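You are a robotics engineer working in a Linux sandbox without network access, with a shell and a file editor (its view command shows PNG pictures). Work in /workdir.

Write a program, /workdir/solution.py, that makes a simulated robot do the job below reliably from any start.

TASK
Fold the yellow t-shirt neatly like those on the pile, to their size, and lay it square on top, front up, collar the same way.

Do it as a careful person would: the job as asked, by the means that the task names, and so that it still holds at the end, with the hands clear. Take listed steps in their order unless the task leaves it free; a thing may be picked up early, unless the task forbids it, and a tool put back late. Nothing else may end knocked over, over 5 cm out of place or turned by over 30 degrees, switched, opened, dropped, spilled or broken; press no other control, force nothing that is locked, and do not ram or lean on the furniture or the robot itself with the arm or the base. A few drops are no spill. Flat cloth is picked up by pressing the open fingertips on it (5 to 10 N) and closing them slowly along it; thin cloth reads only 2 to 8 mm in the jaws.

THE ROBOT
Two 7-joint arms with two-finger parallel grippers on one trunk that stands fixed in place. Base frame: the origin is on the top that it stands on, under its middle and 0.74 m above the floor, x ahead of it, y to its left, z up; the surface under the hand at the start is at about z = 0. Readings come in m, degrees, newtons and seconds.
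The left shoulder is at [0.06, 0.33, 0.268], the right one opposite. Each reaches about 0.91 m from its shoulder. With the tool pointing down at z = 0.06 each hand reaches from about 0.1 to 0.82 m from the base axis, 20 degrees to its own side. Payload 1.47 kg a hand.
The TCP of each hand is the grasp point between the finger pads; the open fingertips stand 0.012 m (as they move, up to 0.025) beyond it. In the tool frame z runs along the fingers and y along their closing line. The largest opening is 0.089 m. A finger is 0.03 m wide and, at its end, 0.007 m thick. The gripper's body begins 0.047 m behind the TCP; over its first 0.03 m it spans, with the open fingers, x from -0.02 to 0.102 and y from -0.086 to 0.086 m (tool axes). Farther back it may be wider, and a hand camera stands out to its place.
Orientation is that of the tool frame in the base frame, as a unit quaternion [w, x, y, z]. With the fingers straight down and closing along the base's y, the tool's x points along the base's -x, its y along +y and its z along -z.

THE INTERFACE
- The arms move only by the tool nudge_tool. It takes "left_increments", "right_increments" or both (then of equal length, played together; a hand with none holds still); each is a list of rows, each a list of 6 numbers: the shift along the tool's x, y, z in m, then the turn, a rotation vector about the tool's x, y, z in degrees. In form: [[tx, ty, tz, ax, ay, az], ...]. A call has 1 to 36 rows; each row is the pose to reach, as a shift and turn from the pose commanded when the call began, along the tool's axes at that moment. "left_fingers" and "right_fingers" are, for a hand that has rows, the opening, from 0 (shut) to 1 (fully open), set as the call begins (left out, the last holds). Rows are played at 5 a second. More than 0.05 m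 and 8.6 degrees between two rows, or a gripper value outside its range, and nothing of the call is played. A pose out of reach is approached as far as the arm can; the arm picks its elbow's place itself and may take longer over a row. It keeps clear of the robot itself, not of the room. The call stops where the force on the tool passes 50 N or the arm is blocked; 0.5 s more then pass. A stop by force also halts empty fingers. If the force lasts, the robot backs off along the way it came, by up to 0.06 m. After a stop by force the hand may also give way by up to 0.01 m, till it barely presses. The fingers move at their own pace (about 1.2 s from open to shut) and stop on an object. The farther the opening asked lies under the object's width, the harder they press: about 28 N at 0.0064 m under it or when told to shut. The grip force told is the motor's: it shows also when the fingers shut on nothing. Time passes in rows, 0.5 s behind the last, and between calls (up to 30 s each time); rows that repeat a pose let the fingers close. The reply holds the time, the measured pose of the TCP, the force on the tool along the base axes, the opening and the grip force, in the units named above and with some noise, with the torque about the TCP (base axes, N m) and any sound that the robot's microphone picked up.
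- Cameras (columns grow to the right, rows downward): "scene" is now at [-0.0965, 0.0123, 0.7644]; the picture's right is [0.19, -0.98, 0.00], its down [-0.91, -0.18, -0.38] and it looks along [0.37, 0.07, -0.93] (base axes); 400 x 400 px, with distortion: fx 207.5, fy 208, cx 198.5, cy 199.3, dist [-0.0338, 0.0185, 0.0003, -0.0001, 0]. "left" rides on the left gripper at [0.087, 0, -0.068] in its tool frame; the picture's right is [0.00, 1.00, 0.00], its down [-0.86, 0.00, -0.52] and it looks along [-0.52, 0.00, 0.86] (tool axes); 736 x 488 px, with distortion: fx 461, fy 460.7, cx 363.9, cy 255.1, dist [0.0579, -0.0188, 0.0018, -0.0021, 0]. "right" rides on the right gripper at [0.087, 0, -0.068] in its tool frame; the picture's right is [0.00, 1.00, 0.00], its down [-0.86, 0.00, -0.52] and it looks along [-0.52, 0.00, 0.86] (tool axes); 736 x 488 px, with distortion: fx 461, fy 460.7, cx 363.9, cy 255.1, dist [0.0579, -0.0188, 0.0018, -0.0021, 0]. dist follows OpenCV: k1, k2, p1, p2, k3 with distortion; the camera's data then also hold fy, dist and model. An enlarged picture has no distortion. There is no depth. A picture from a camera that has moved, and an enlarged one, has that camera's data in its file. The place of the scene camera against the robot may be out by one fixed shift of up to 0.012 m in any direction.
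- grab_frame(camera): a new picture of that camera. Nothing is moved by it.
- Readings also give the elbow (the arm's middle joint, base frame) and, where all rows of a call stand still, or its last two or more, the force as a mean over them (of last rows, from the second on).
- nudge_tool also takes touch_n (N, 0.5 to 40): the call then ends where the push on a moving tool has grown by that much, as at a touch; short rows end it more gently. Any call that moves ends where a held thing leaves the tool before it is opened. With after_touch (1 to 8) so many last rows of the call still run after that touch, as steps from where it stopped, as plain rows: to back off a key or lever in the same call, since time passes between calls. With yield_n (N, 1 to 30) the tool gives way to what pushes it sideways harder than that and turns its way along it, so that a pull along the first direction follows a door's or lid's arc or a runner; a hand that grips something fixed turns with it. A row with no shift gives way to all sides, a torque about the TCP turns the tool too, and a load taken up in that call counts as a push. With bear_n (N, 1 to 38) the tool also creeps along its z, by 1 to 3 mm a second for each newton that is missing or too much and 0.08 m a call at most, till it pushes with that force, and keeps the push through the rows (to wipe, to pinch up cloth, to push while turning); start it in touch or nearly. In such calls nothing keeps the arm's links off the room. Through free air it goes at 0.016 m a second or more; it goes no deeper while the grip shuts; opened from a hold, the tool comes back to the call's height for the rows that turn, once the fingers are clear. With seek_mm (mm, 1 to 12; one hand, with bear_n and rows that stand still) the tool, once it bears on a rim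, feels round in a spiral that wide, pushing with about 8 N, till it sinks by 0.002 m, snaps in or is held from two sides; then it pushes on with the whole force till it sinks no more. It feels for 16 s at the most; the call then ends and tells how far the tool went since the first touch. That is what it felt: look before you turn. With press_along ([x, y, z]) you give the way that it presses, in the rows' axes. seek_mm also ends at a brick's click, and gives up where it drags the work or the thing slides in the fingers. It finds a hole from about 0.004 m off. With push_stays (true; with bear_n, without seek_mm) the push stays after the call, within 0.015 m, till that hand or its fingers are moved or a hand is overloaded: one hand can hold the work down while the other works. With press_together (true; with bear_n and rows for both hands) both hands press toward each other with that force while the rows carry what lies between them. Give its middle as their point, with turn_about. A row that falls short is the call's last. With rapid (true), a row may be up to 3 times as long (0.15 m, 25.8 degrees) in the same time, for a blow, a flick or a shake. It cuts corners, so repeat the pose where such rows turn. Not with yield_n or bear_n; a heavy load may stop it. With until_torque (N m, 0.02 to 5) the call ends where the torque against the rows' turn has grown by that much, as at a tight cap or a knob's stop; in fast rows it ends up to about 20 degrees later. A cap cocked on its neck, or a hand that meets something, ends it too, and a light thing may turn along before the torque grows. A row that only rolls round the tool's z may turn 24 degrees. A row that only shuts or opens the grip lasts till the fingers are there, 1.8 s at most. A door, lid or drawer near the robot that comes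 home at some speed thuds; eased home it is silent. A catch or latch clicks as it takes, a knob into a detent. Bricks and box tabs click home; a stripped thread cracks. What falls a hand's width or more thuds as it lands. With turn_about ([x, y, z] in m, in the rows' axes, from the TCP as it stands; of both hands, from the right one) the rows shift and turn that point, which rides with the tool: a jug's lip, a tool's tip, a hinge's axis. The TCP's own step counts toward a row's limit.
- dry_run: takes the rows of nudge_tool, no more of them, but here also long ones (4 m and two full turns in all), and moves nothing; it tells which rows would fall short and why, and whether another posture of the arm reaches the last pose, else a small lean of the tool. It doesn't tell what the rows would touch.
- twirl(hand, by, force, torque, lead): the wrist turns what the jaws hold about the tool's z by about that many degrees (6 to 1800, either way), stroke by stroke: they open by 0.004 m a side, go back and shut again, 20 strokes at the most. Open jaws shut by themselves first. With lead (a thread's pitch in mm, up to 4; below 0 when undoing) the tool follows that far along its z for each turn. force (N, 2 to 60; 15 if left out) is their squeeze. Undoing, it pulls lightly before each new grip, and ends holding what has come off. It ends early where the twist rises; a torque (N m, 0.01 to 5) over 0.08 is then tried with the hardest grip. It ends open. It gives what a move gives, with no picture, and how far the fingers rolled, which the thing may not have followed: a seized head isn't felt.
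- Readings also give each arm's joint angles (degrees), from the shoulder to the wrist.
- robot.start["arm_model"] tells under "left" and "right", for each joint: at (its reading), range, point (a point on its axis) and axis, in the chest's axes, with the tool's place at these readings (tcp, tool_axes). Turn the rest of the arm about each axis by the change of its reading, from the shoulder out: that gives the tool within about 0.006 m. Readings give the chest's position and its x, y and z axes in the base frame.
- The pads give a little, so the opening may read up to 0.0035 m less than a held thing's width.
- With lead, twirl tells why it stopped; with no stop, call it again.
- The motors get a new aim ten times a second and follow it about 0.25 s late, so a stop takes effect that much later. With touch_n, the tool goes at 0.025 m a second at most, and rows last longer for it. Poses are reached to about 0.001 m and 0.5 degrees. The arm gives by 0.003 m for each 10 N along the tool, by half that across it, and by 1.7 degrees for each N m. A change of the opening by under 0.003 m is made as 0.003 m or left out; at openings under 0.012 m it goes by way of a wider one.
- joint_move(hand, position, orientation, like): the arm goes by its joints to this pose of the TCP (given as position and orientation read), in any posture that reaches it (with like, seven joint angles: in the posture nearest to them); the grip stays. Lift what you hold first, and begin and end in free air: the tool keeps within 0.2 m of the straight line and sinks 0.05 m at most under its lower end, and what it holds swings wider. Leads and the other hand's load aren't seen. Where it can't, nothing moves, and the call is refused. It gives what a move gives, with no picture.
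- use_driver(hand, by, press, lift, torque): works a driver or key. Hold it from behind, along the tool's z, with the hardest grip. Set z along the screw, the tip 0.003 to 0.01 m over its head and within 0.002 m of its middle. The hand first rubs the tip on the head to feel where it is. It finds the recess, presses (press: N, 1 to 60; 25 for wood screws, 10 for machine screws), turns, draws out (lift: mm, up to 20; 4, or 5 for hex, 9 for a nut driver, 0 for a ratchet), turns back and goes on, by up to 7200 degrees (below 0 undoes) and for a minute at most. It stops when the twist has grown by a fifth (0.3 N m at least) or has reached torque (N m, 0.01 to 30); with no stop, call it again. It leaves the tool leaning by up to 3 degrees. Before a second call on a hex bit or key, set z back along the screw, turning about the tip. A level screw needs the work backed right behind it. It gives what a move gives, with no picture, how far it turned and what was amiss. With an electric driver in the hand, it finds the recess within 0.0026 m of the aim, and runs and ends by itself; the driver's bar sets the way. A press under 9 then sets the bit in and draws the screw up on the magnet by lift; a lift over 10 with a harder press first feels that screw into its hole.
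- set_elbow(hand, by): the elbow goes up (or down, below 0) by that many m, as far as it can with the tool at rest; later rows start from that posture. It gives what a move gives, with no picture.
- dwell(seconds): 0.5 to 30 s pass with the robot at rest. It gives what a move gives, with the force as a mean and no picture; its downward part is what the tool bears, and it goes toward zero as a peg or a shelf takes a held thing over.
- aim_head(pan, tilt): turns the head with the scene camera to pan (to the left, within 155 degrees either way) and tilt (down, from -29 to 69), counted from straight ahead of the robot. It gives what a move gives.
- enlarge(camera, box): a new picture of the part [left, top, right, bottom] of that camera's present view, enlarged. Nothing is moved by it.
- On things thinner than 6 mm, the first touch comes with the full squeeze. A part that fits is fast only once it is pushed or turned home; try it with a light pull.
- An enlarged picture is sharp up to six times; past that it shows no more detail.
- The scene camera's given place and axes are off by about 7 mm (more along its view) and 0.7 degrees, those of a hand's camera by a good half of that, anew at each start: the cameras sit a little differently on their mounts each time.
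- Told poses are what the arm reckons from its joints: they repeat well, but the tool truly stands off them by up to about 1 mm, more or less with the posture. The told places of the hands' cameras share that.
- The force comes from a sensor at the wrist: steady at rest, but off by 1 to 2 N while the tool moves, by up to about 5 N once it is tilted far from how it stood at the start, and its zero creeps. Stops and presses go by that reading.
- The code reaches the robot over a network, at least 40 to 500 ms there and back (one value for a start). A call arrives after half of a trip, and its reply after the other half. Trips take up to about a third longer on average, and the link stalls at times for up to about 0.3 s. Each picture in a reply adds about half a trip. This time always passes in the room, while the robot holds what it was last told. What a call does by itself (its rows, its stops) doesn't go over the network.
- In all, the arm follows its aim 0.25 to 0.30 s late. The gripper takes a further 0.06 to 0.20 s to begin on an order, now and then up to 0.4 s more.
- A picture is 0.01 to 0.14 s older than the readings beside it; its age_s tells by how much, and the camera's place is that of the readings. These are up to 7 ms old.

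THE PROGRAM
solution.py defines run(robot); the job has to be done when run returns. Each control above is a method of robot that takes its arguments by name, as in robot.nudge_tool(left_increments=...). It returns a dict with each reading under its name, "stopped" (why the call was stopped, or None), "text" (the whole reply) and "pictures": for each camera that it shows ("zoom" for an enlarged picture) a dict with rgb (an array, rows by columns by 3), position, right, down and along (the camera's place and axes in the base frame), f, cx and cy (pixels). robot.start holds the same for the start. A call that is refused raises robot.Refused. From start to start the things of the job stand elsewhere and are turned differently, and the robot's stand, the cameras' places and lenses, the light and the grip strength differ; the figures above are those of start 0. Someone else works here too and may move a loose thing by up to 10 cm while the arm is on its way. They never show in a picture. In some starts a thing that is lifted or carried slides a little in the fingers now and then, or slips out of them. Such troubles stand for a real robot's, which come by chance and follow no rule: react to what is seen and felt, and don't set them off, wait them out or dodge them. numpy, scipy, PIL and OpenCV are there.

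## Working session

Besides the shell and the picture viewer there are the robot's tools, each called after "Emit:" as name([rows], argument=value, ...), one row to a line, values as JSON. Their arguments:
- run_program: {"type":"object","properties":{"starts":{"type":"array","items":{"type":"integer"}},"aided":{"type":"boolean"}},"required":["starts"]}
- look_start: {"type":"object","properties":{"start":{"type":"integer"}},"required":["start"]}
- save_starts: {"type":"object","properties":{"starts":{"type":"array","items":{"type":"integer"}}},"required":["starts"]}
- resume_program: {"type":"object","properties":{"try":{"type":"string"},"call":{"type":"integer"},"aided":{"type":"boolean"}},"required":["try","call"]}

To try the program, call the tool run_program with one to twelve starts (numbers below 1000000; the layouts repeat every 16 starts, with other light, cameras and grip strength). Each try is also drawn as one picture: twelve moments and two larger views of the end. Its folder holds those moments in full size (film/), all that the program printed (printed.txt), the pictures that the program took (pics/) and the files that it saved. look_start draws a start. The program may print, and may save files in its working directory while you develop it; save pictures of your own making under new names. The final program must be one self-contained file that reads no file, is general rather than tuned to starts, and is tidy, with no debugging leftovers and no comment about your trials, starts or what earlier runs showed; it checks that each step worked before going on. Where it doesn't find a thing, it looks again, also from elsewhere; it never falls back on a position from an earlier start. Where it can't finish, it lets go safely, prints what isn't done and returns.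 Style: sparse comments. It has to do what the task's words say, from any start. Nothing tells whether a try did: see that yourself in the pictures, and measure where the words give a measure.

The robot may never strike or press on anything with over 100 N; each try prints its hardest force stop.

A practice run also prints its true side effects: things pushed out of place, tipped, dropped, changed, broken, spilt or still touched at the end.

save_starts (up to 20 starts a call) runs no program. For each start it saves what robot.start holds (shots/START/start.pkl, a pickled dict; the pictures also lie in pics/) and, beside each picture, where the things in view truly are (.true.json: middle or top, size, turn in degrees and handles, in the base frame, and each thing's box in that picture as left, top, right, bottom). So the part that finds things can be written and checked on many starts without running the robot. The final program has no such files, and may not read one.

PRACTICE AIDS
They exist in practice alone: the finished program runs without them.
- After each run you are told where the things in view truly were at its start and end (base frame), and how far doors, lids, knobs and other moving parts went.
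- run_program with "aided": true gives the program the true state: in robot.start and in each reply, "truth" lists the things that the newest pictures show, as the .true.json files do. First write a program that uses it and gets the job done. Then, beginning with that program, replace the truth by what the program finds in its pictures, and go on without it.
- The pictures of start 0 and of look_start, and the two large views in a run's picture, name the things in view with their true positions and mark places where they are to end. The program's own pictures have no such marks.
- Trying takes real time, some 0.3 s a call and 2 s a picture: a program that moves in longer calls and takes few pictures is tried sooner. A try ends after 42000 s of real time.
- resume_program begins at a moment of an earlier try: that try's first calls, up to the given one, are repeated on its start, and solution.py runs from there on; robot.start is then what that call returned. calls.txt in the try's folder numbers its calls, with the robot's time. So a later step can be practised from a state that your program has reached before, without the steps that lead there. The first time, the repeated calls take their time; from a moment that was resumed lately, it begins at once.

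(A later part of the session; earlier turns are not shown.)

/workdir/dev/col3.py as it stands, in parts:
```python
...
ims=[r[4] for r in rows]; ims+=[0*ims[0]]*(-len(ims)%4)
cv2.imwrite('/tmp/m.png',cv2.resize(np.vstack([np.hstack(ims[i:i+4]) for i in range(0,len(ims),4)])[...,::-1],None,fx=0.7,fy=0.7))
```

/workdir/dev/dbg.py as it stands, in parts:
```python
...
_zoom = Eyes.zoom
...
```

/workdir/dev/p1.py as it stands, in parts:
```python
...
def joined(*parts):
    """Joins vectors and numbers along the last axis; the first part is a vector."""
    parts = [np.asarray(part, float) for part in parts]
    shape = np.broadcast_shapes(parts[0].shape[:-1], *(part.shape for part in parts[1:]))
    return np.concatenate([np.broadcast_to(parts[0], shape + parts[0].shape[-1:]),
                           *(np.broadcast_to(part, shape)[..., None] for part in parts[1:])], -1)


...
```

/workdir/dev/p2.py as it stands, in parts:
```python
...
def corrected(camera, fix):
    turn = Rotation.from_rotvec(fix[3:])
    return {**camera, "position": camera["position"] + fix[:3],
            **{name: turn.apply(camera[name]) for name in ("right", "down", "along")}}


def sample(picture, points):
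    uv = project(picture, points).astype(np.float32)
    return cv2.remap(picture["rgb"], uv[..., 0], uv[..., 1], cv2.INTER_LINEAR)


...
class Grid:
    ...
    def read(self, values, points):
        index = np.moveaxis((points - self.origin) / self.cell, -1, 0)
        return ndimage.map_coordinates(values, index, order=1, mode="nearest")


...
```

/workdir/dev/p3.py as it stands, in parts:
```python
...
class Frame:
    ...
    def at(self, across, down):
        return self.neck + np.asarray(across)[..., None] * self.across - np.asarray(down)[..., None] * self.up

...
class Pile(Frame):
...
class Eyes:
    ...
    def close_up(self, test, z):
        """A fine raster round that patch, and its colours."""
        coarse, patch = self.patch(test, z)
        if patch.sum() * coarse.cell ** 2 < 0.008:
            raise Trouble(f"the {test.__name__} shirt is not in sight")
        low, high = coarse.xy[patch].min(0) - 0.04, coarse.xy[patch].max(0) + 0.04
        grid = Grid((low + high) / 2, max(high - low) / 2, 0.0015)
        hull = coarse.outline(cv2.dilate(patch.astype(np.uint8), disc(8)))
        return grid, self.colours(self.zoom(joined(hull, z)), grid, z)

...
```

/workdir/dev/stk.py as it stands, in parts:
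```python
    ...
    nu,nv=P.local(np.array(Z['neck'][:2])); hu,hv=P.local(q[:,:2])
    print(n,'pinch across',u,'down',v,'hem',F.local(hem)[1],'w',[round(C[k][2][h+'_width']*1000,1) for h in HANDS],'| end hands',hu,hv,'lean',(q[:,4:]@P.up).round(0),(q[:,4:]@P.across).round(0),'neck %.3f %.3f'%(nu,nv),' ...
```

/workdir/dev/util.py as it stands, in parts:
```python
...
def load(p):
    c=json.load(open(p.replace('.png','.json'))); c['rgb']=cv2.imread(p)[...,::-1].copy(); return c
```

```bash
cd /workdir; awk '/STEP by_hem/{c++} c>=1' runs/019_start133/log.txt | head -130 | cut -c1-200; grep -h "PLAN\|STEP" runs/019_start137/log.txt | cut -c1-200
```

```text
STEP by_hem
PLAN cost 0.457 [ 0.477 -0.288  0.    -5.27   0.234] {'left': 0, 'right': 0} [ 0.46 -0.26] -70.0 1.0 crowd 0.007 cpu 1.8
#44 {} rows=3 t=94.8 real=2159 
   l 0.417 0.230 0.289 h71 l(-0,0) F[0.1, 0.0, 0.6] w0.0495 g0 q[6, -21, 7, 123, 2, 77, 83] sw0.02 ex0.00
   r 0.400 -0.331 0.330 h90 l(-0,0) F[0.3, 0.1, -0.4] w0.0500 g0 q[1, -26, -1, 121, 0, 85, -89] sw0.00 ex-0.02
#45 {} rows=12 t=98.0 real=2166 
   l 0.489 -0.172 0.124 h-5 l(-0,-0) F[0.0, 0.0, 0.3] w0.0495 g0 q[34, 45, 23, 68, -17, 70, 53] sw0.04 ex0.25
   r 0.400 -0.331 0.330 h90 l(-0,0) F[0.3, 0.0, -0.3] w0.0500 g0 q[1, -26, -1, 121, 0, 85, -89] sw0.00 ex-0.02
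#46 joint_move right t=101.3 real=2173 
   l 0.489 -0.171 0.124 h-5 l(-0,-0) F[0.0, -0.1, 0.4] w0.0495 g0 q[34, 44, 24, 68, -17, 69, 53] sw0.04 ex0.25
   r 0.466 -0.404 0.122 h-5 l(0,0) F[-0.2, 0.4, -0.2] w0.0500 g0 q[-13, -4, 2, 136, 0, 47, -5] sw0.00 ex0.09
#47 {'left_fingers': 0.45, 'right_fingers': 0.45} rows=6 t=104.1 real=2198 
   l 0.488 -0.172 0.012 h-5 l(-0,-0) F[-0.1, 0.0, 0.3] w0.0395 g0 q[35, 52, 21, 74, -19, 56, 54] sw0.05 ex0.26
   r 0.466 -0.405 0.012 h-5 l(-0,-0) F[0.5, 0.2, -0.2] w0.0400 g0 q[-12, 10, 2, 141, -1, 28, -3] sw0.00 ex0.16
#49 {'bear_n': 6} rows=4 t=106.0 real=2233 
   l 0.489 -0.173 0.003 h-5 l(0,-0) F[-0.9, 0.7, 4.5] w0.0395 g1 q[35, 53, 20, 74, -20, 55, 54] sw0.05 ex0.26
   r 0.466 -0.405 0.003 h-5 l(-0,-0) F[0.1, 0.6, 1.2] w0.0400 g0 q[-12, 12, 2, 141, -1, 26, -3] sw0.00 ex0.17
#50 {'bear_n': 6} rows=4 t=107.7 real=2268 
   l 0.489 -0.173 0.003 h-5 l(0,-0) F[-0.5, 0.7, 6.0] w0.0395 g1 q[35, 53, 20, 74, -20, 55, 54] sw0.05 ex0.26
   r 0.467 -0.406 0.002 h-5 l(0,-0) F[-1.8, 0.7, 6.5] w0.0400 g0 q[-12, 12, 2, 141, -1, 26, -3] sw0.00 ex0.17
#51 {'bear_n': 6, 'left_fingers': 0.0, 'right_fingers': 0.0} rows=1 t=110.2 real=2332 
   l 0.488 -0.176 0.003 h-5 l(0,-0) F[-0.7, -2.4, 5.6] w0.0035 g28 q[35, 53, 20, 74, -20, 55, 54] sw0.05 ex0.26
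   r 0.468 -0.404 0.003 h-5 l(0,-0) F[0.8, 2.6, 5.7] w0.0040 g28 q[-13, 12, 2, 140, -1, 26, -4] sw0.00 ex0.17
#52 {} rows=17 t=115.4 real=2493 
   l 0.379 -0.112 0.456 h-14 l(3,-4) F[-0.6, -2.3, -0.1] w0.0035 g28 q[39, 23, 26, 46, -11, 107, 45] sw0.02 ex0.17
   r 0.322 -0.331 0.457 h-14 l(-1,-0) F[0.8, 2.5, -0.6] w0.0040 g28 q[-13, -32, 7, 103, 3, 109, 8] sw0.03 ex-0.05
   SHORT left [ 0.003 -0.002 -0.004  0.1   -0.54   0.61 ] left joints allow a turn about the tool's z of: [230.0, -130.0] | right joints allow a turn about the tool's z of: [230.0, -280.0]
#53 set_elbow right t=116.4 real=2521 
   l 0.378 -0.112 0.457 h-14 l(3,-4) F[-0.8, -2.3, -0.1] w0.0035 g28 q[39, 22, 26, 46, -11, 107, 45] sw0.02 ex0.17
   r 0.322 -0.331 0.457 h-14 l(-0,-0) F[0.7, 2.5, -0.5] w0.0040 g28 q[-13, -32, 7, 103, 3, 109, 8] sw0.03 ex-0.05
#54 {} rows=4 t=118.0 real=2563 
   l 0.390 -0.042 0.460 h-26 l(0,-0) F[-1.3, -2.7, 0.0] w0.0035 g28 q[30, 16, 26, 54, -7, 110, 26] sw0.02 ex0.16
   r 0.291 -0.247 0.460 h-26 l(0,-0) F[1.4, 3.2, -0.5] w0.0040 g28 q[-16, -38, 17, 104, 11, 112, 27] sw0.10 ex-0.07
#55 set_elbow right t=119.2 real=2605 
   l 0.390 -0.041 0.460 h-26 l(0,-0) F[-1.2, -2.4, -0.1] w0.0035 g28 q[30, 16, 25, 54, -7, 110, 26] sw0.02 ex0.16
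   r 0.291 -0.247 0.460 h-26 l(0,-0) F[1.4, 3.1, -0.5] w0.0040 g28 q[-4, -36, 12, 104, 7, 111, 33] sw0.07 ex-0.07
#56 {} rows=5 t=120.9 real=2661 
   l 0.406 0.039 0.460 h-40 l(0,-0) F[-2.0, -2.3, 0.3] w0.0035 g28 q[19, 3, 22, 70, -1, 106, 0] sw0.01 ex0.12
   r 0.258 -0.135 0.460 h-41 l(-0,0) F[2.4, 3.0, -0.3] w0.0040 g28 q[-8, -36, 27, 100, 17, 112, 61] sw0.13 ex-0.07
#57 set_elbow right t=122.5 real=2718 
   l 0.406 0.039 0.460 h-40 l(0,-0) F[-1.7, -2.2, 0.1] w0.0035 g28 q[19, 3, 22, 70, -1, 106, 0] sw0.01 ex0.12
   r 0.258 -0.135 0.460 h-41 l(-0,0) F[2.1, 2.7, -0.6] w0.0040 g28 q[23, -30, 11, 100, 6, 109, 76] sw0.05 ex-0.04
#58 {} rows=10 t=125.3 real=2900 
   l 0.421 0.184 0.461 h-70 l(-0,-0) F[-2.4, -0.9, 0.1] w0.0035 g28 q[9, -9, 10, 83, 1, 105, -50] sw0.01 ex0.06
   r 0.207 0.104 0.459 h-70 l(0,-0) F[2.6, 1.4, -0.5] w0.0040 g28 q[27, 7, 49, 67, -6, 107, 145] sw0.02 ex0.10
#59 {'left_fingers': 0.34} rows=2 t=127.0 real=2980 
   l 0.422 0.183 0.461 h-70 l(0,0) F[0.1, 0.0, 0.7] w0.0295 g0 q[10, -9, 10, 83, 1, 105, -49] sw0.01 ex0.06
   r 0.206 0.105 0.459 h-70 l(0,-0) F[0.2, 0.4, -0.6] w0.0040 g28 q[27, 7, 49, 67, -5, 107, 145] sw0.02 ex0.10
#60 {'left_fingers': 0.0} rows=2 t=128.8 real=3030 
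   l 0.422 0.183 0.461 h-70 l(-0,0) F[-0.1, 0.1, 0.5] w0.0000 g23 q[10, -9, 10, 83, 1, 105, -49] sw0.01 ex0.06
   r 0.206 0.105 0.459 h-70 l(0,-0) F[0.0, 0.4, -0.6] w0.0040 g28 q[27, 7, 49, 67, -5, 107, 145] sw0.02 ex0.10
#61 {} rows=17 t=134.3 real=3171 
   l 0.496 -0.017 0.210 h-70 l(-0,-0) F[0.2, -0.2, 0.3] w0.0000 g22 q[17, 17, 24, 94, -7, 68, -26] sw0.03 ex0.18
   r 0.276 -0.098 0.209 h-70 l(0,0) F[0.1, 0.2, -0.3] w0.0040 g27 q[21, -33, 22, 144, 12, 67, 105] sw0.07 ex-0.06
#62 set_elbow right t=135.5 real=3203 
   l 0.496 -0.017 0.210 h-70 l(-0,-0) F[0.3, -0.1, 0.3] w0.0000 g23 q[17, 17, 24, 94, -7, 68, -26] sw0.03 ex0.18
   r 0.276 -0.098 0.209 h-70 l(0,0) F[0.2, 0.5, -0.3] w0.0040 g28 q[33, -31, 11, 144, 6, 66, 111] sw0.04 ex-0.04
#63 {} rows=6 t=138.3 real=3288 
   l 0.531 -0.116 0.105 h-70 l(-0,-0) F[-0.2, 0.1, 0.2] w0.0000 g22 q[28, 42, 21, 74, -15, 65, -18] sw0.04 ex0.26
   r 0.312 -0.195 0.106 h-70 l(0,0) F[-0.1, 0.4, -0.7] w0.0040 g28 q[27, -28, 1, 161, 0, 47, 97] sw0.00 ex-0.03
#64 {} rows=6 t=140.4 real=3361 
   l 0.570 -0.220 0.018 h-70 l(6,-6) F[0.2, 0.4, 0.1] w0.0000 g22 q[39, 67, 18, 45, -18, 60, -16] sw0.02 ex0.27
   r 0.350 -0.301 0.017 h-70 l(-0,-0) F[0.1, 0.8, -0.1] w0.0040 g28 q[16, -10, -11, 164, -5, 25, 79] sw0.01 ex0.06
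TROUBLE by_hem Trouble('the cloth is not in the fingers')
#65 {'left_fingers': 0.56, 'right_fingers': 0.56} rows=1 t=142.9 real=3402 
   l 0.571 -0.221 0.017 h-70 l(6,-6) F[0.1, 0.0, 0.4] w0.0500 g0 q[39, 68, 18, 45, -18, 60, -16] sw0.02 ex0.27
   r 0.350 -0.301 0.017 h-70 l(-0,-0) F[0.2, 0.6, -0.2] w0.0500 g0 q[16, -10, -11, 164, -5, 25, 79] sw0.01 ex0.06
#66 {} rows=3 t=145.1 real=3410 
   l 0.558 -0.205 0.149 h-70 l(6,-6) F[0.4, 0.0, 0.2] w0.0500 g0 q[38, 53, 19, 49, -16, 70, -16] sw0.02 ex0.26
   r 0.350 -0.301 0.151 h-70 l(-0,-0) F[0.1, 0.3, -0.1] w0.0500 g0 q[16, -33, -9, 155, -6, 57, 81] sw0.03 ex-0.05
#67 joint_move left t=148.4 real=3419 
   l 0.400 0.330 0.330 h-70 l(0,-0) F[0.4, 0.3, 0.3] w0.0500 g0 q[0, -26, 0, 121, 0, 85, -69] sw0.00 ex-0.02
   r 0.350 -0.301 0.151 h-70 l(-0,-0) F[0.2, 0.4, -0.2] w0.0500 g0 q[16, -33, -9, 155, -6, 57, 81] sw0.03 ex-0.05
#68 joint_move right t=150.8 real=3426 
   l 0.400 0.330 0.330 h-70 l(0,-0) F[0.3, 0.2, 0.4] w0.0500 g0 q[0, -26, 0, 121, 0, 85, -69] sw0.00 ex-0.02
   r 0.399 -0.330 0.329 h-70 l(-0,0) F[0.4, 0.4, -0.7] w0.0500 g0 q[0, -26, 0, 121, 0, 85, 69] sw0.00 ex-0.02
== failed by_hem call 71 {'name': 'yellow t-shirt', 'centre': [0.273, -0.066, 0.016], 'corners': [[0.368, -0.316, 0.016], [0.275, 0.134, 0.007], [0.207, 0.109, 0.008], [0.335, -0.33, 0.007]], 'top_z':
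STEP by_hem
PLAN cost 0.875 [ 0.269 -0.11   0.    -1.828  0.409] {'left': 0, 'right': 0} [ 0.4  -0.34] -80.0 1.0 crowd 0.000 cpu 1.6
#72 joint_move left t=166.4 real=3479 
   l 0.276 0.094 0.172 h-2 l(0,0) F[0.6, 0.1, 0.3] w0.0500 g0 q[21, -30, 24, 148, 13, 60, 33] sw0.07 ex-0.05
   r 0.399 -0.330 0.329 h-70 l(-0,0) F[0.3, 0.4, -0.8] w0.0500 g0 q[0, -26, 0, 121, 0, 85, 69] sw0.00 ex-0.02
#73 joint_move right t=168.8 real=3487 
   l 0.276 0.094 0.172 h-2 l(0,0) F[0.4, 0.3, 0.3] w0.0500 g0 q[21, -30, 24, 148, 13, 60, 33] sw0.07 ex-0.05
   r 0.263 -0.315 0.232 h-2 l(-18,-1) F[0.7, 0.2, -0.4] w0.0500 g0 q[-4, -37, 6, 143, 3, 92, 1] sw0.02 ex-0.08
#74 set_elbow left t=170.0 real=3491 
   l 0.276 0.094 0.172 h-2 l(0,0) F[0.1, 0.0, 0.6] w0.0500 g0 q[34, -28, 12, 148, 6, 59, 39] sw0.03 ex-0.02
   r 0.263 -0.315 0.232 h-2 l(-18,-1) F[0.7, 0.2, -0.4] w0.0500 g0 q[-4, -37, 6, 143, 3, 92, 1] sw0.02 ex-0.08
#75 {'left_fingers': 0.45, 'right_fingers': 0.45} rows=11 t=173.1 real=3519 
   l 0.275 0.094 0.012 h-2 l(-0,-0) F[0.4, 0.4, 0.9] w0.0400 g0 q[31, -4, 16, 159, 3, 24, 43] sw0.01 ex0.08
   r 0.261 -0.315 0.012 h-2 l(-14,-0) F[0.5, -0.2, -0.7] w0.0400 g0 q[-3, -16, 8, 169, 5, 40, 1] sw0.01 ex0.03
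#77 {'bear_n': 6} rows=4 t=175.3 real=3580 
   l 0.275 0.094 0.006 h-2 l(-0,-0) F[0.0, 0.4, 2.8] w0.0400 g0 q[31, -2, 16, 159, 2, 22, 44] sw0.00 ex0.08
   r 0.259 -0.315 0.003 h-2 l(-14,0) F[-2.2, -0.1, 7.7] w0.0400 g0 q[-3, -14, 7, 170, 5, 38, 0] sw0.01 ex0.04
#78 {'bear_n': 6} rows=4 t=176.8 real=3635 
   l 0.275 0.093 0.005 h-2 l(-0,-0) F[-1.0, 0.5, 6.5] w0.0400 g0 q[31, -2, 16, 159, 2, 22, 44] sw0.00 ex0.09
   r 0.259 -0.315 0.003 h-2 l(-14,0) F[-2.0, 0.1, 7.5] w0.0400 g0 q[-3, -14, 7, 170, 5, 37, 0] sw0.01 ex0.04
#79 {'bear_n': 6, 'left_fingers': 0.0, 'right_fingers': 0.0} rows=1 t=182.6 real=3832 
   l 0.275 0.093 0.005 h-2 l(0,-0) F[0.7, 1.5, 6.5] w0.0040 g4 q[31, -2, 16, 159, 1, 22, 44] sw0.00 ex0.09
   r 0.259 -0.315 0.003 h-1 l(-13,0) F[1.4, -0.2, 3.1] w0.0000 g23 q[-3, -14, 7, 170, 5, 37, 0] sw0.01 ex0.04
#80 {'bear_n': 2, 'right_fingers': 0.51} rows=1 t=184.1 real=3882 
   l 0.276 0.093 0.005 h-2 l(0,-0) F[0.4, 1.4, 6.3] w0.0040 g4 q[31, -2, 16, 159, 1, 22, 44] sw0.00 ex0.09
   r 0.259 -0.315 0.004 h-1 l(-13,0) F[0.3, 0.1, -0.4] w0.0452 g0 q[-3, -15, 7, 170, 5, 38, 0] sw0.01 ex0.04
#81 {} rows=2 t=185.4 real=3922 
   l 0.275 0.094 0.006 h-2 l(0,-0) F[-0.3, 0.3, 3.2] w0.0040 g4 q[31, -2, 16, 159, 1, 22, 44] sw0.00 ex0.08
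   r 0.254 -0.316 0.012 h-2 l(-13,0) F[0.8, 0.3, -0.6] w0.0452 g0 q[-3, -18, 7, 171, 5, 40, 0] sw0.01 ex0.02
#82 {'bear_n': 8} rows=4 t=186.9 real=3979 
   l 0.275 0.094 0.005 h-2 l(0,-0) F[0.4, 0.8, 4.9] w0.0040 g4 q[31, -2, 16, 159, 1, 22, 44] sw0.00 ex0.08
   r 0.252 -0.316 0.002 h-2 l(-13,0) F[-2.7, 0.1, 12.8] w0.0460 g2 q[-3, -16, 7, 171, 5, 37, 0] sw0.01 ex0.03
#83 {'bear_n': 8, 'right_fingers': 0.0} rows=1 t=189.3 real=4063 
   l 0.275 0.094 0.005 h-2 l(0,-0) F[0.5, 0.8, 4.9] w0.0040 g4 q[31, -2, 16, 159, 1, 22, 44] sw0.00 ex0.08
   r 0.252 -0.316 0.003 h-2 l(-13,0) F[0.3, 0.3, 6.8] w0.0000 g23 q[-3, -16, 7, 172, 5, 37, 0] sw0.01 ex0.03
TROUBLE by_hem Trouble('the cloth is not in the fingers')
#84 {'left_fingers': 0.56, 'right_fingers': 0.56} rows=1 t=191.8 real=4140 
   l 0.275 0.094 0.006 h-2 l(0,0) F[0.5, 0.1, 1.0] w0.0500 g0 q[31, -2, 16, 159, 2, 22, 44] sw0.00 ex0.08
   r 0.252 -0.316 0.003 h-2 l(-13,0) F[0.3, 0.3, -0.7] w0.0500 g0 q[-3, -16, 7, 172, 5, 37, 0] sw0.01 ex0.03
#85 {} rows=4 t=193.4 real=4178 
   l 0.275 0.095 0.148 h-2 l(0,-0) F[0.4, 0.0, 0.6] w0.0500 g0 q[32, -27, 14, 151, 7, 54, 39] sw0.03 ex-0.02
   r 0.287 -0.318 0.148 h-2 l(-13,0) F[0.4, 0.4, -0.4] w0.0500 g0 q[-3, -33, 5, 154, 3, 72, 0] sw0.02 ex-0.06
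#86 joint_move left t=195.3 real=4185 
   l 0.401 0.330 0.330 h-1 l(0,0) F[0.5, 0.1, 0.3] w0.0500 g0 q[0, -26, 0, 121, 0, 84, -1] sw0.00 ex-0.02
   r 0.286 -0.317 0.148 h-2 l(-13,0) F[0.2, 0.4, -0.6] w0.0500 g0 q[-3, -33, 5, 154, 3, 72, 0] sw0.02 ex-0.06
#87 joint_move right t=196.9 real=4189 
   l 0.401 0.330 0.330 h-2 l(0,0) F[0.3, 0.3, 0.3] w0.0500 g0 q[0, -26, 0, 121, 0, 84, -1] sw0.00 ex-0.02
   r 0.400 -0.331 0.331 h-2 l(0,-0) F[-0.2, 0.4, -0.6] w0.0500 g0 q[0, -26, 0, 121, 0, 85, 1] sw0.00 ex-0.02
== failed by_hem call 90 {'name': 'yellow t-shirt', 'centre': [0.276, -0.057, 0.015], 'corners': [[0.363, -0.307, 0.017], [0.274, 0.136, 0.001], [0.206, 0.11, 0.004], [0.326, -0.32, 0.009]], 'top_z': 
STEP spread
#91 joint_move right t=200.4 real=4203 
   l 0.401 0.330 0.330 h-2 l(0,0) F[0.3, 0.1, 0.3] w0.0500 g0 q[0, -26, 0, 121, 0, 84, -1] sw0.00 ex-0.02
   r 0.410 -0.101 0.270 h-12 l(0,0) F[0.4, 0.6, -0.3] w0.0500 g0 q[31, -11, 1, 118, 0, 73, 44] sw0.00 ex0.05
STEP spread
PLAN cost 0.063 [ 0.224 -0.166  0.    45.459  0.217] {'left': -90, 'right': -89} [ 0.24 -0.34] -180.0 -1.0 crowd 0.000 cpu 1.0
STEP by_hem
PLAN cost 0.806 [ 0.427 -0.345  0.    -1.917  0.236] {'left': 0, 'right': 0} [ 0.4  -0.44] -80.0 1.0 crowd 0.005 cpu 1.7
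STEP tuck
PLAN cost 0.683 [ 0.296 -0.272  0.     7.451  0.364] {'left': -90, 'right': 90} [ 0.32 -0.24] -180.0 -1.0 crowd 0.004 cpu 1.2
PLAN cost 0.602 [ 0.449 -0.256  0.     7.434  0.374] {'left': -89, 'right': 90} [ 0.44 -0.22] 20.0 1.0 crowd 0.004 cpu 1.2
STEP by_shoulders
PLAN cost 0.944 [  0.318  -0.047   0.    109.119   0.13 ] {'left': -89, 'right': -90} [0.38 0.42] 70.0 1.0 crowd 0.080 cpu 4.1
STEP by_hem
PLAN cost 0.739 [ 0.26   0.087  0.    74.915  0.127] {'left': -180, 'right': 0} [ 0.34 -0.46] -90.0 -1.0 crowd 0.004 cpu 4.4
STEP tuck
PLAN cost 0.717 [ 0.273 -0.286  0.    -0.697  0.361] {'left': -89, 'right': 90} [ 0.32 -0.18] -100.0 -1.0 crowd 0.007 cpu 1.4
PLAN cost 0.605 [ 0.427 -0.292  0.    -0.732  0.356] {'left': -89, 'right': 89} [ 0.44 -0.2 ] 20.0 1.0 crowd 0.005 cpu 1.4
STEP stack
PLAN cost 0.462 [  0.388  -0.234   0.    -71.639   0.13 ] {'left': 89, 'right': -89} [0.321 0.114] 349.33852089991103 1.0 crowd 0.000 cpu 0.0
```

```bash
cd /workdir; cat dev/pk2.py dev/ends.py; ls runs/019_start128/pics | tail -14; cat runs/019_start128/pics/$(ls runs/019_start128/pics | grep zoom.json | tail -1); python3 -c "
import cv2;print(cv2.imread('runs/019_start128/film.png').shape)"
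```

```text
import sys,pickle,glob,numpy as np
exec(open('/workdir/dev/col2.py').read().split("rows=[]")[0])
for d in sorted(glob.glob('/workdir/runs/'+sys.argv[1]+'_*')):
    D=pickle.load(open(d+'/data.pkl','rb'))
    try: E=[l for l in D['looks'] if l['tag']=='end'][0]
    except IndexError: continue
    P=Pile(*E['pile']); s=''
    for z in (0.06,0.066):
        c=cloth_of(dict(E,frame=(P.neck,P.heading)),z); a,dn=P.local(c.outline); sd=np.median(c.sides(P,np.linspace(0.05,0.19,8)),1); w=np.array([a.max(),-a.min()])
        s+=' | '+' '.join('%4.0f'%v for v in 1000*np.r_[sd-P.width/2,w-P.width/2,w-sd,dn.min(),dn.max()-P.length])
    print(d[-12:],s)
"""ends.py run starts: the packet in the true pile's frame"""
import sys,pickle,numpy as np
exec(''.join(open('/workdir/dev/'+f).read() for f in ('p1.py','p2.py','p3.py')))
np.set_printoptions(precision=3,suppress=True,linewidth=200)
for n in sys.argv[2:]:
    try: D=pickle.load(open(f'/workdir/runs/{sys.argv[1]}_start{n}/data.pkl','rb'))
    except Exception: continue
    for L in D['looks']:
        if not L['tag'].startswith('end') or not L['truth']: continue
        T=L['truth']; B=T.get('blue') or [l['truth']['blue'] for l in D['looks'] if 'blue' in l['truth']][-1]; Y=T['yellow']
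        pass
        h=B['yaw']+90 if 'yaw' in B else B['turn']+90
        F=Frame(B['centre'][:2],h); loc=lambda p:np.array(F.local(np.array(p)[...,:2])).T
        c=loc(Y['corners']); 
        P=Frame(*L['pile'][:2])
        print(n,'across',np.array([c[:,0].min(),c[:,0].max()]),'down',np.array([c[:,1].min(),c[:,1].max()]),'neck',loc(Y['neck']),'top',Y['top_z'],'hem',loc(Y['own_corners'])[:2].ravel(),'| seen pile neck',loc(P.neck),'turn %.1f'%wrap(P.heading-h),np.array(L['pile'][2:]))
147_zoom.json
147_zoom.png
173_scene.json
173_scene.png
174_zoom.json
174_zoom.png
176_scene.json
176_scene.png
177_zoom.json
177_zoom.png
179_scene.json
179_scene.png
180_zoom.json
180_zoom.png
{"position": [-0.0905, -0.0326, 0.774], "right": [-0.4241, -0.9056, 0.0], "down": [-0.7845, 0.3674, -0.4996], "along": [0.4524, -0.2119, -0.8663], "f": 949.2, "cx": 202.9, "cy": 93.0, "age_s": 0.105}(1000, 1280, 3)
```

View /workdir/runs/019_start128/film.png

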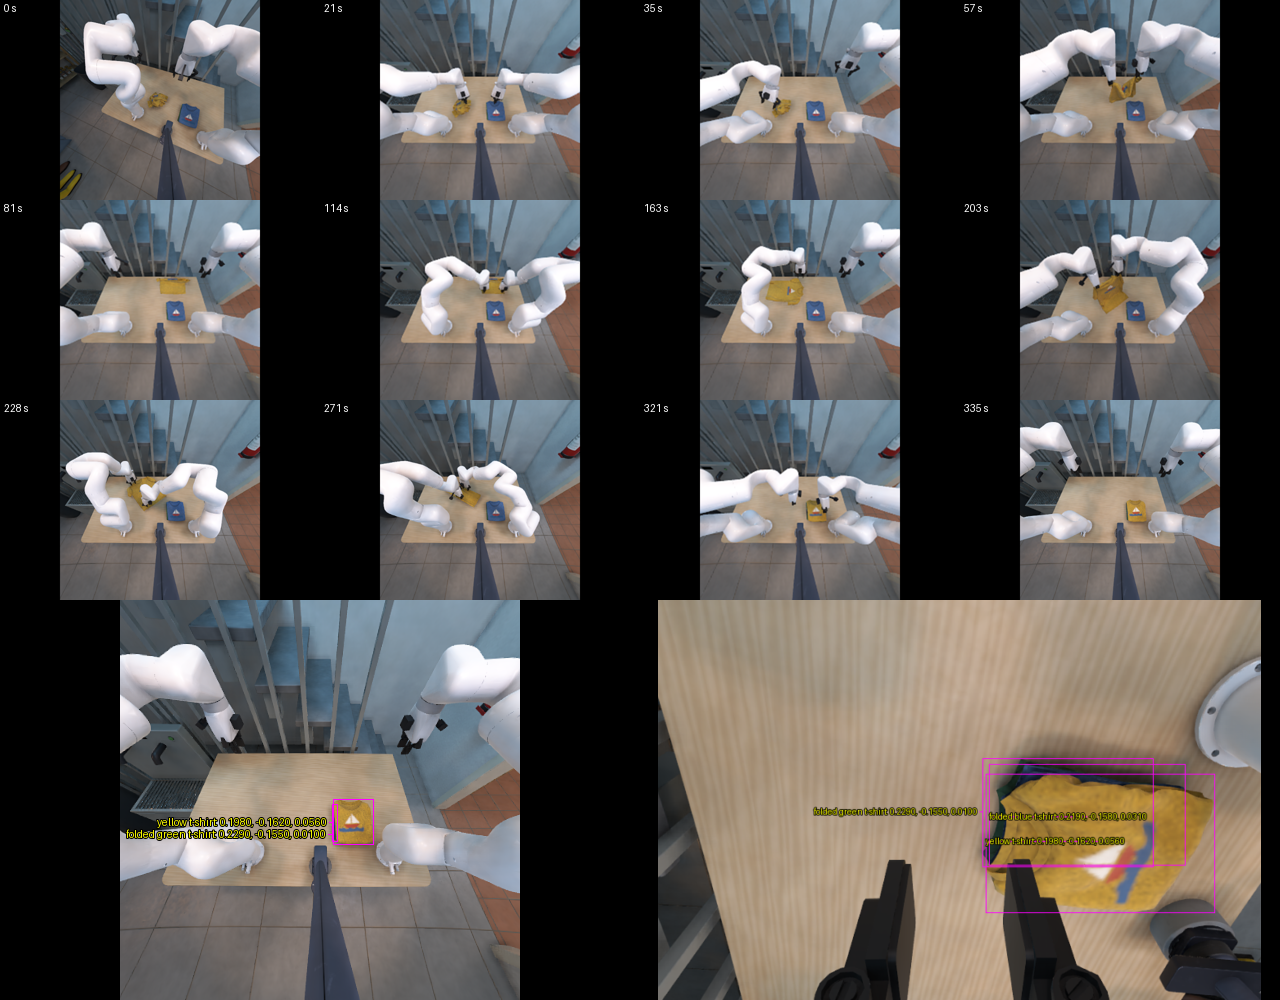

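```bash
cd /workdir; cat > dev/endpics.py <<'EOF'
"""endpics.py RUN: the last zoom pictures in the frame of the seen pile"""
import sys,pickle,glob,json,cv2,numpy as np
exec(''.join(open('/workdir/dev/'+f).read() for f in ('p1.py','p2.py','p3.py')))
S=460; ims=[]
for d in sorted(glob.glob('/workdir/runs/'+sys.argv[1]+'_*')):
    D=pickle.load(open(d+'/data.pkl','rb'))
    L=[l for l in D['looks'] if 'pile' in l][-1]
    zs=sorted(glob.glob(d+'/pics/*_zoom.json'))
    f=zs[-3] if 'not in sight' in open(d+'/printed.txt').read() else zs[-1]
    cam={k:np.array(v) for k,v in json.load(open(f)).items()}; cam['rgb']=cv2.imread(f[:-4]+'png')[...,::-1].copy()
    cam=corrected(cam,L['fix']); P=Pile(*L['pile'])
    half=0.16;c=0.115
    t=np.linspace(-half,half,S); U,V=np.meshgrid(-t,t+c)
    im=sample(cam,joined(P.at(U,V),0.062)).copy()
    px=lambda u,v:(int((half-u)/2/half*S),int((v-c+half)/2/half*S))
    cv2.rectangle(im,px(0.0945,0),px(-0.0945,0.229),(255,0,0),1)
    cv2.putText(im,d[-3:]+' %.3f %.3f'%(P.width,P.length),(3,14),0,0.5,(255,0,0),1); ims.append(im)
cols=4; ims+=[0*ims[0]]*(-len(ims)%cols)
cv2.imwrite('/tmp/m.png',np.vstack([np.hstack(ims[i:i+cols]) for i in range(0,len(ims),cols)])[...,::-1])
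EOF
python3 dev/endpics.py 019
```

```text
(no output)
```

View /tmp/m.png

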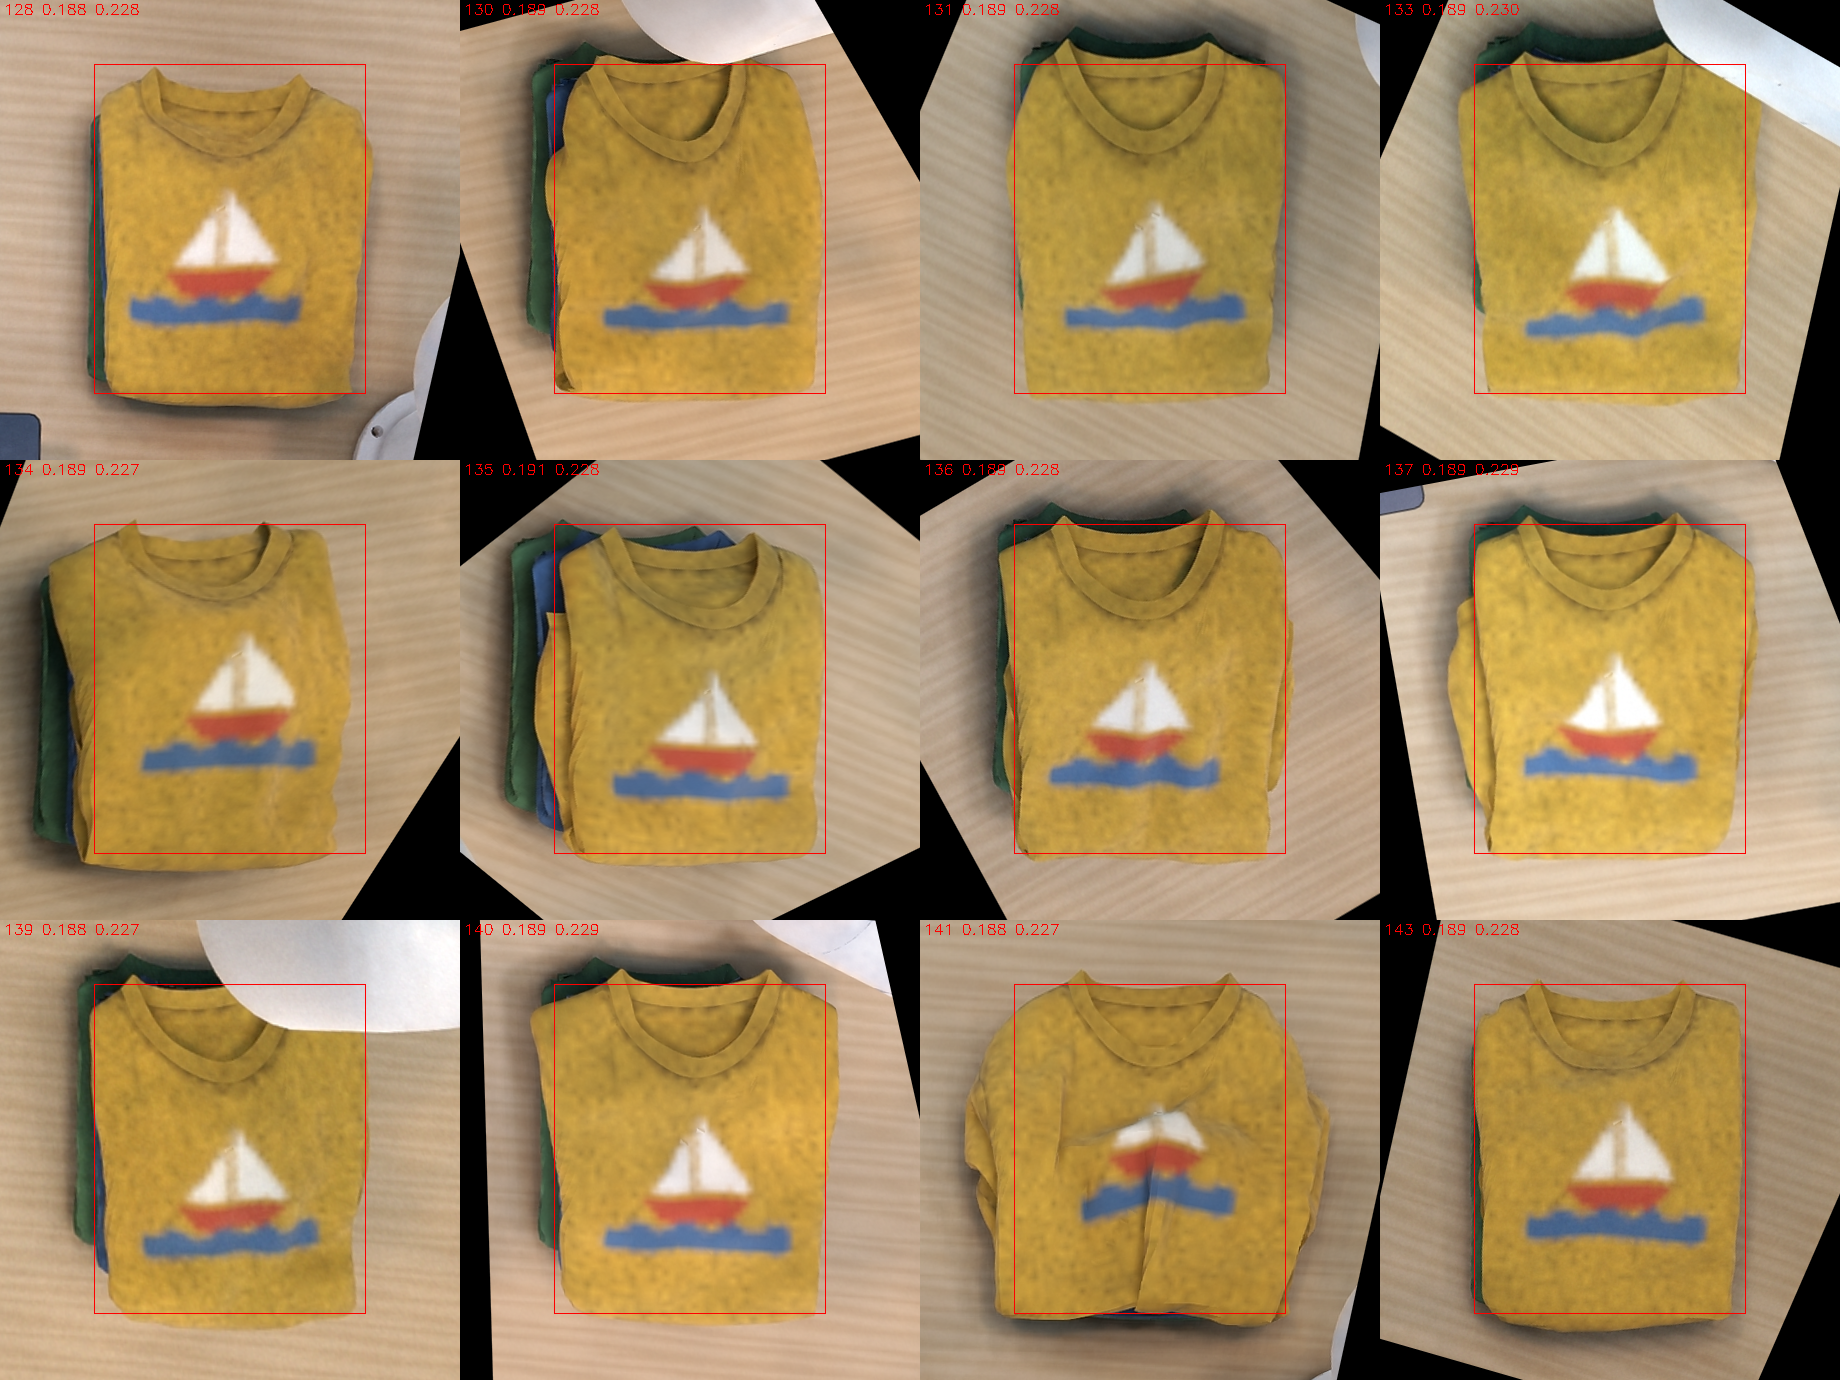

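```bash
cd /workdir; cat dev/hng.py dev/stk.py; awk '/STEP stack/{c++} c>=1' runs/019_start137/log.txt | head -60 | cut -c1-170
```

```text
"""hng.py run starts: leans during the last carry, in the hands' line frame (out = fingers point away from the other hand)"""
import sys,pickle,numpy as np
exec(''.join(open('/workdir/dev/'+f).read() for f in ('p1.py','p2.py','p3.py')))
np.set_printoptions(precision=3,suppress=True,linewidth=250)
class R: start=None
def poses(s):
    a=Arms(R,None); a.state=s; return np.array(list(a.poses().values()))
for n in sys.argv[2:]:
    D=pickle.load(open(f'/workdir/runs/{sys.argv[1]}_start{n}/data.pkl','rb'))
    C=D['calls']; E=[l for l in D['looks'] if l['tag']=='end'][-1]
    k=max(i for i,c in enumerate(C) if c[1].get('left_fingers')==0 or c[1].get('right_fingers')==0)
    r=min(i for i,c in enumerate(C) if i>k and c[1].get('left_fingers'))
    B=[l['truth']['blue'] for l in D['looks'] if 'blue' in l['truth']][-1]; P=Frame(B['centre'][:2],B['yaw']+90)
    o=np.argsort(-P.local(poses(C[r][2])[:,:2])[0]); s=''
    for c in C[k:r]:
        if c[0]!='nudge_tool': continue
        q=poses(c[2])[o]; a=(q[0,:2]-q[1,:2]); d=norm(a); a/=d; up=-left_of(a); yaw=wrap(q[:,3]-angle(a),180)
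        s+=' | z%.2f out %d %d back %d %d yaw %d %d'%(q[0,2],q[0,4:]@a,-q[1,4:]@a,*(q[:,4:]@up),*yaw)
    s=s.replace(' out','').replace(' back',' b').replace(' yaw',' y')
    print(n,'hem',np.sort(P.local(np.array(E['truth']['yellow']['own_corners'])[:2,:2])[0])[::-1],'t %.0f'%(C[r][2]['time_s']-C[k][2]['time_s']),s)
"""stk.py run starts: the last step against the truth"""
import sys,pickle,numpy as np
exec(''.join(open('/workdir/dev/'+f).read() for f in ('p1.py','p2.py','p3.py')))
np.set_printoptions(precision=3,suppress=True,linewidth=220)
class R: start=None
def poses(s):
    a=Arms(R,None); a.state=s; return a.poses()
for n in sys.argv[2:]:
    try: D=pickle.load(open(f'/workdir/runs/{sys.argv[1]}_start{n}/data.pkl','rb'))
    except Exception: continue
    C=D['calls']
    S=[l for l in D['looks'] if l['tag']=='strip']; E=[l for l in D['looks'] if l['tag']=='end']
    if not S or not E: continue
    S,E=S[-1],E[-1]
    k=max(i for i,c in enumerate(C) if c[1].get('left_fingers')==0 or c[1].get('right_fingers')==0)
    r=min(i for i,c in enumerate(C) if i>k and c[1].get('left_fingers'))
    p=np.array(list(poses(C[k][2]).values())); q=np.array(list(poses(C[r-1][2]).values()))
    Y=S['truth']['yellow']; neck=np.array(Y['neck'][:2]); hem=np.array(Y['own_corners'])[:2,:2]
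    F=Frame(neck,S['frame'][1]); u,v=F.local(p[:,:2])
    B=[l['truth']['blue'] for l in D['looks'] if 'blue' in l['truth']][-1]; P=Frame(B['centre'][:2],B['yaw']+90); Z=E['truth']['yellow']
    nu,nv=P.local(np.array(Z['neck'][:2])); hu,hv=P.local(q[:,:2])
    print(n,'pinch across',u,'down',v,'hem',F.local(hem)[1],'w',[round(C[k][2][h+'_width']*1000,1) for h in HANDS],'| end hands',hu,hv,'lean',(q[:,4:]@P.up).round(0),(q[:,4:]@P.across).round(0),'neck %.3f %.3f'%(nu,nv),'hand-neck %.3f'%(hv.mean()-nv),'lost %.3f'%(v.mean()-(hv.mean()-nv)))
STEP stack
PLAN cost 0.462 [  0.388  -0.234   0.    -71.639   0.13 ] {'left': 89, 'right': -89} [0.321 0.114] 349.33852089991103 1.0 crowd 0.000 cpu 0.0
#177 joint_move right t=393.4 real=9172 
   l 0.400 0.330 0.330 h-70 l(-0,-0) F[0.6, -0.1, 0.5] w0.0251 g0 q[0, -26, 0, 121, 0, 85, -69] sw0.00 ex-0.02
   r 0.326 -0.254 0.228 h-140 l(-3,-0) F[0.4, -0.3, 0.3] w0.0247 g0 q[-7, -39, 18, 144, 12, 76, 143] sw0.07 ex-0.09
#178 {} rows=2 t=395.4 real=9176 
   l 0.408 0.253 0.301 h-58 l(-0,-0) F[0.8, -0.3, 0.5] w0.0251 g0 q[2, -24, 8, 124, 3, 79, -48] sw0.02 ex-0.01
   r 0.326 -0.254 0.228 h-140 l(-3,-0) F[0.3, -0.1, 0.3] w0.0247 g0 q[-7, -39, 18, 144, 12, 76, 143] sw0.07 ex-0.09
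#179 {} rows=12 t=398.7 real=9185 
   l 0.450 -0.213 0.124 h19 l(-1,0) F[0.3, -0.5, -0.1] w0.0251 g0 q[40, 47, 24, 63, -18, 72, 81] sw0.04 ex0.24
   r 0.326 -0.254 0.228 h-140 l(-3,-0) F[0.1, -0.3, 0.2] w0.0247 g0 q[-7, -39, 18, 144, 12, 76, 143] sw0.07 ex-0.09
#180 set_elbow right t=400.0 real=9188 
   l 0.451 -0.213 0.125 h19 l(-0,-0) F[0.4, -0.2, 0.5] w0.0251 g0 q[39, 47, 24, 64, -18, 72, 81] sw0.04 ex0.24
   r 0.326 -0.254 0.228 h-140 l(-3,-0) F[-0.1, -0.4, 0.2] w0.0247 g0 q[2, -38, 10, 144, 7, 75, 148] sw0.04 ex-0.08
#181 {'left_fingers': 0.67, 'right_fingers': 0.67} rows=11 t=403.2 real=9208 
   l 0.449 -0.214 0.017 h18 l(-2,-1) F[0.6, -0.3, 0.6] w0.0600 g0 q[38, 55, 24, 69, -21, 60, 82] sw0.05 ex0.26
   r 0.326 -0.255 0.016 h-140 l(-0,0) F[0.3, -0.6, 0.3] w0.0600 g0 q[0, -13, 17, 167, 9, 25, 149] sw0.02 ex0.04
#183 {'bear_n': 8} rows=4 t=405.2 real=9253 
   l 0.449 -0.214 0.004 h18 l(-2,-1) F[0.4, -0.2, 1.1] w0.0600 g0 q[38, 56, 23, 69, -21, 59, 82] sw0.05 ex0.26
   r 0.326 -0.255 0.004 h-140 l(-0,0) F[0.7, -0.1, 0.6] w0.0600 g0 q[0, -9, 18, 167, 8, 21, 149] sw0.02 ex0.06
#184 {'bear_n': 8} rows=4 t=406.7 real=9309 
   l 0.450 -0.215 0.001 h18 l(-2,-1) F[-0.3, 1.7, 7.1] w0.0608 g2 q[39, 56, 23, 69, -21, 58, 82] sw0.05 ex0.26
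   r 0.327 -0.255 0.001 h-140 l(0,-0) F[-1.2, -0.9, 8.6] w0.0608 g2 q[0, -8, 18, 167, 7, 20, 150] sw0.01 ex0.07
#185 {'bear_n': 8, 'left_fingers': 0.0, 'right_fingers': 0.0} rows=1 t=412.5 real=9476 
   l 0.450 -0.217 0.005 h18 l(-1,-1) F[-0.2, 0.4, 7.9] w0.0065 g17 q[39, 56, 23, 68, -21, 59, 82] sw0.05 ex0.26
   r 0.329 -0.254 0.005 h-140 l(1,-0) F[1.2, -1.1, 6.5] w0.0068 g15 q[0, -9, 18, 167, 8, 21, 150] sw0.02 ex0.06
#186 {} rows=13 t=417.2 real=9561 
   l 0.391 -0.125 0.303 h31 l(-6,-7) F[0.1, -0.5, 0.3] w0.0061 g17 q[23, 17, 32, 82, 0, 80, 85] sw0.03 ex0.17
   r 0.281 -0.189 0.306 h-128 l(-14,19) F[1.0, 0.1, -0.2] w0.0068 g13 q[6, -36, 2, 134, 22, 94, 135] sw0.01 ex-0.07
   SHORT left [ 0.     0.001 -0.006  0.206 -0.23  -0.04 ] left joints allow a turn about the tool's z of: [290.0, -90.0] | right joints allow a turn about the tool's z of
#187 {} rows=5 t=418.9 real=9590 
   l 0.315 -0.016 0.309 h46 l(-7,-6) F[0.3, -0.7, 0.2] w0.0061 g16 q[16, -11, 28, 110, 13, 80, 88] sw0.03 ex0.04
   r 0.225 -0.105 0.309 h-112 l(-16,14) F[0.6, -0.1, -0.3] w0.0068 g14 q[15, -38, 12, 133, 26, 93, 136] sw0.05 ex-0.08
#188 set_elbow left t=420.0 real=9611 
   l 0.315 -0.016 0.309 h46 l(-7,-5) F[0.3, -0.6, 0.0] w0.0061 g17 q[16, -10, 28, 109, 13, 80, 88] sw0.03 ex0.04
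   r 0.226 -0.106 0.309 h-112 l(-17,14) F[0.7, 0.1, -0.4] w0.0068 g14 q[15, -38, 12, 133, 26, 93, 136] sw0.05 ex-0.08
#189 set_elbow right t=421.1 real=9634 
   l 0.315 -0.016 0.309 h46 l(-7,-5) F[0.3, -0.7, 0.1] w0.0061 g16 q[16, -10, 28, 109, 13, 80, 88] sw0.03 ex0.04
   r 0.226 -0.105 0.309 h-112 l(-17,14) F[0.8, -0.1, -0.1] w0.0068 g14 q[15, -38, 12, 133, 26, 93, 136] sw0.05 ex-0.08
#190 {} rows=11 t=424.2 real=9701 
   l 0.138 0.212 0.309 h81 l(-40,-2) F[0.3, -0.5, 0.0] w0.0061 g17 q[9, -37, 8, 135, 18, 120, 99] sw0.04 ex-0.08
   r 0.115 0.088 0.309 h-78 l(-2,7) F[0.5, -0.3, -0.8] w0.0065 g14 q[23, -26, 45, 117, 23, 76, 140] sw0.11 ex-0.04
#191 {} rows=3 t=425.5 real=9731 
   l 0.138 0.212 0.309 h81 l(-40,-2) F[0.2, -0.5, 0.1] w0.0061 g16 q[9, -37, 8, 135, 18, 120, 99] sw0.04 ex-0.08
   r 0.116 0.088 0.309 h-78 l(-2,7) F[0.4, -0.2, -0.5] w0.0065 g14 q[23, -26, 45, 117, 23, 76, 140] sw0.11 ex-0.05
#194 set_elbow left t=427.7 real=9788 
   l 0.138 0.212 0.309 h81 l(-40,-2) F[0.4, -0.5, 0.1] w0.0061 g16 q[9, -37, 8, 135, 18, 120, 99] sw0.04 ex-0.08
   r 0.116 0.088 0.309 h-78 l(-2,7) F[0.2, -0.1, -0.4] w0.0065 g14 q[23, -26, 45, 117, 23, 76, 140] sw0.11 ex-0.05
#195 set_elbow right t=429.2 real=9845 
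   l 0.138 0.212 0.309 h81 l(-40,-2) F[0.3, -0.4, 0.1] w0.0061 g16 q[9, -37, 8, 135, 18, 120, 99] sw0.04 ex-0.08
   r 0.115 0.088 0.309 h-78 l(-2,7) F[0.2, 0.1, -0.1] w0.0065 g14 q[56, -18, 20, 118, 10, 72, 152] sw0.04 ex0.02
#196 {} rows=14 t=432.8 real=10017 
   l 0.156 0.210 0.233 h80 l(-36,-2) F[0.2, -0.9, 0.3] w0.0061 g16 q[9, -37, 10, 146, 18, 105, 95] sw0.04 ex-0.08
   r 0.133 0.085 0.233 h-78 l(1,7) F[0.4, 0.4, 0.0] w0.0065 g14 q[54, -17, 22, 130, 8, 58, 150] sw0.04 ex0.02
#197 set_elbow left t=433.8 real=10058 
   l 0.156 0.210 0.233 h80 l(-36,-2) F[0.2, -0.8, 0.3] w0.0061 g16 q[9, -37, 10, 146, 18, 105, 95] sw0.04 ex-0.08
   r 0.133 0.085 0.233 h-78 l(1,7) F[0.5, 0.4, -0.2] w0.0065 g14 q[54, -17, 23, 130, 8, 58, 150] sw0.04 ex0.02
#198 {} rows=13 t=437.4 real=10226 
   l 0.333 0.177 0.063 h81 l(-2,-8) F[-0.1, -0.7, 0.5] w0.0061 g17 q[7, -17, 18, 160, 23, 36, 87] sw0.03 ex0.02
   r 0.309 0.052 0.063 h-78 l(-0,7) F[0.2, 0.1, 0.3] w0.0068 g14 q[42, 6, 12, 136, 5, 31, 129] sw0.01 ex0.12
```

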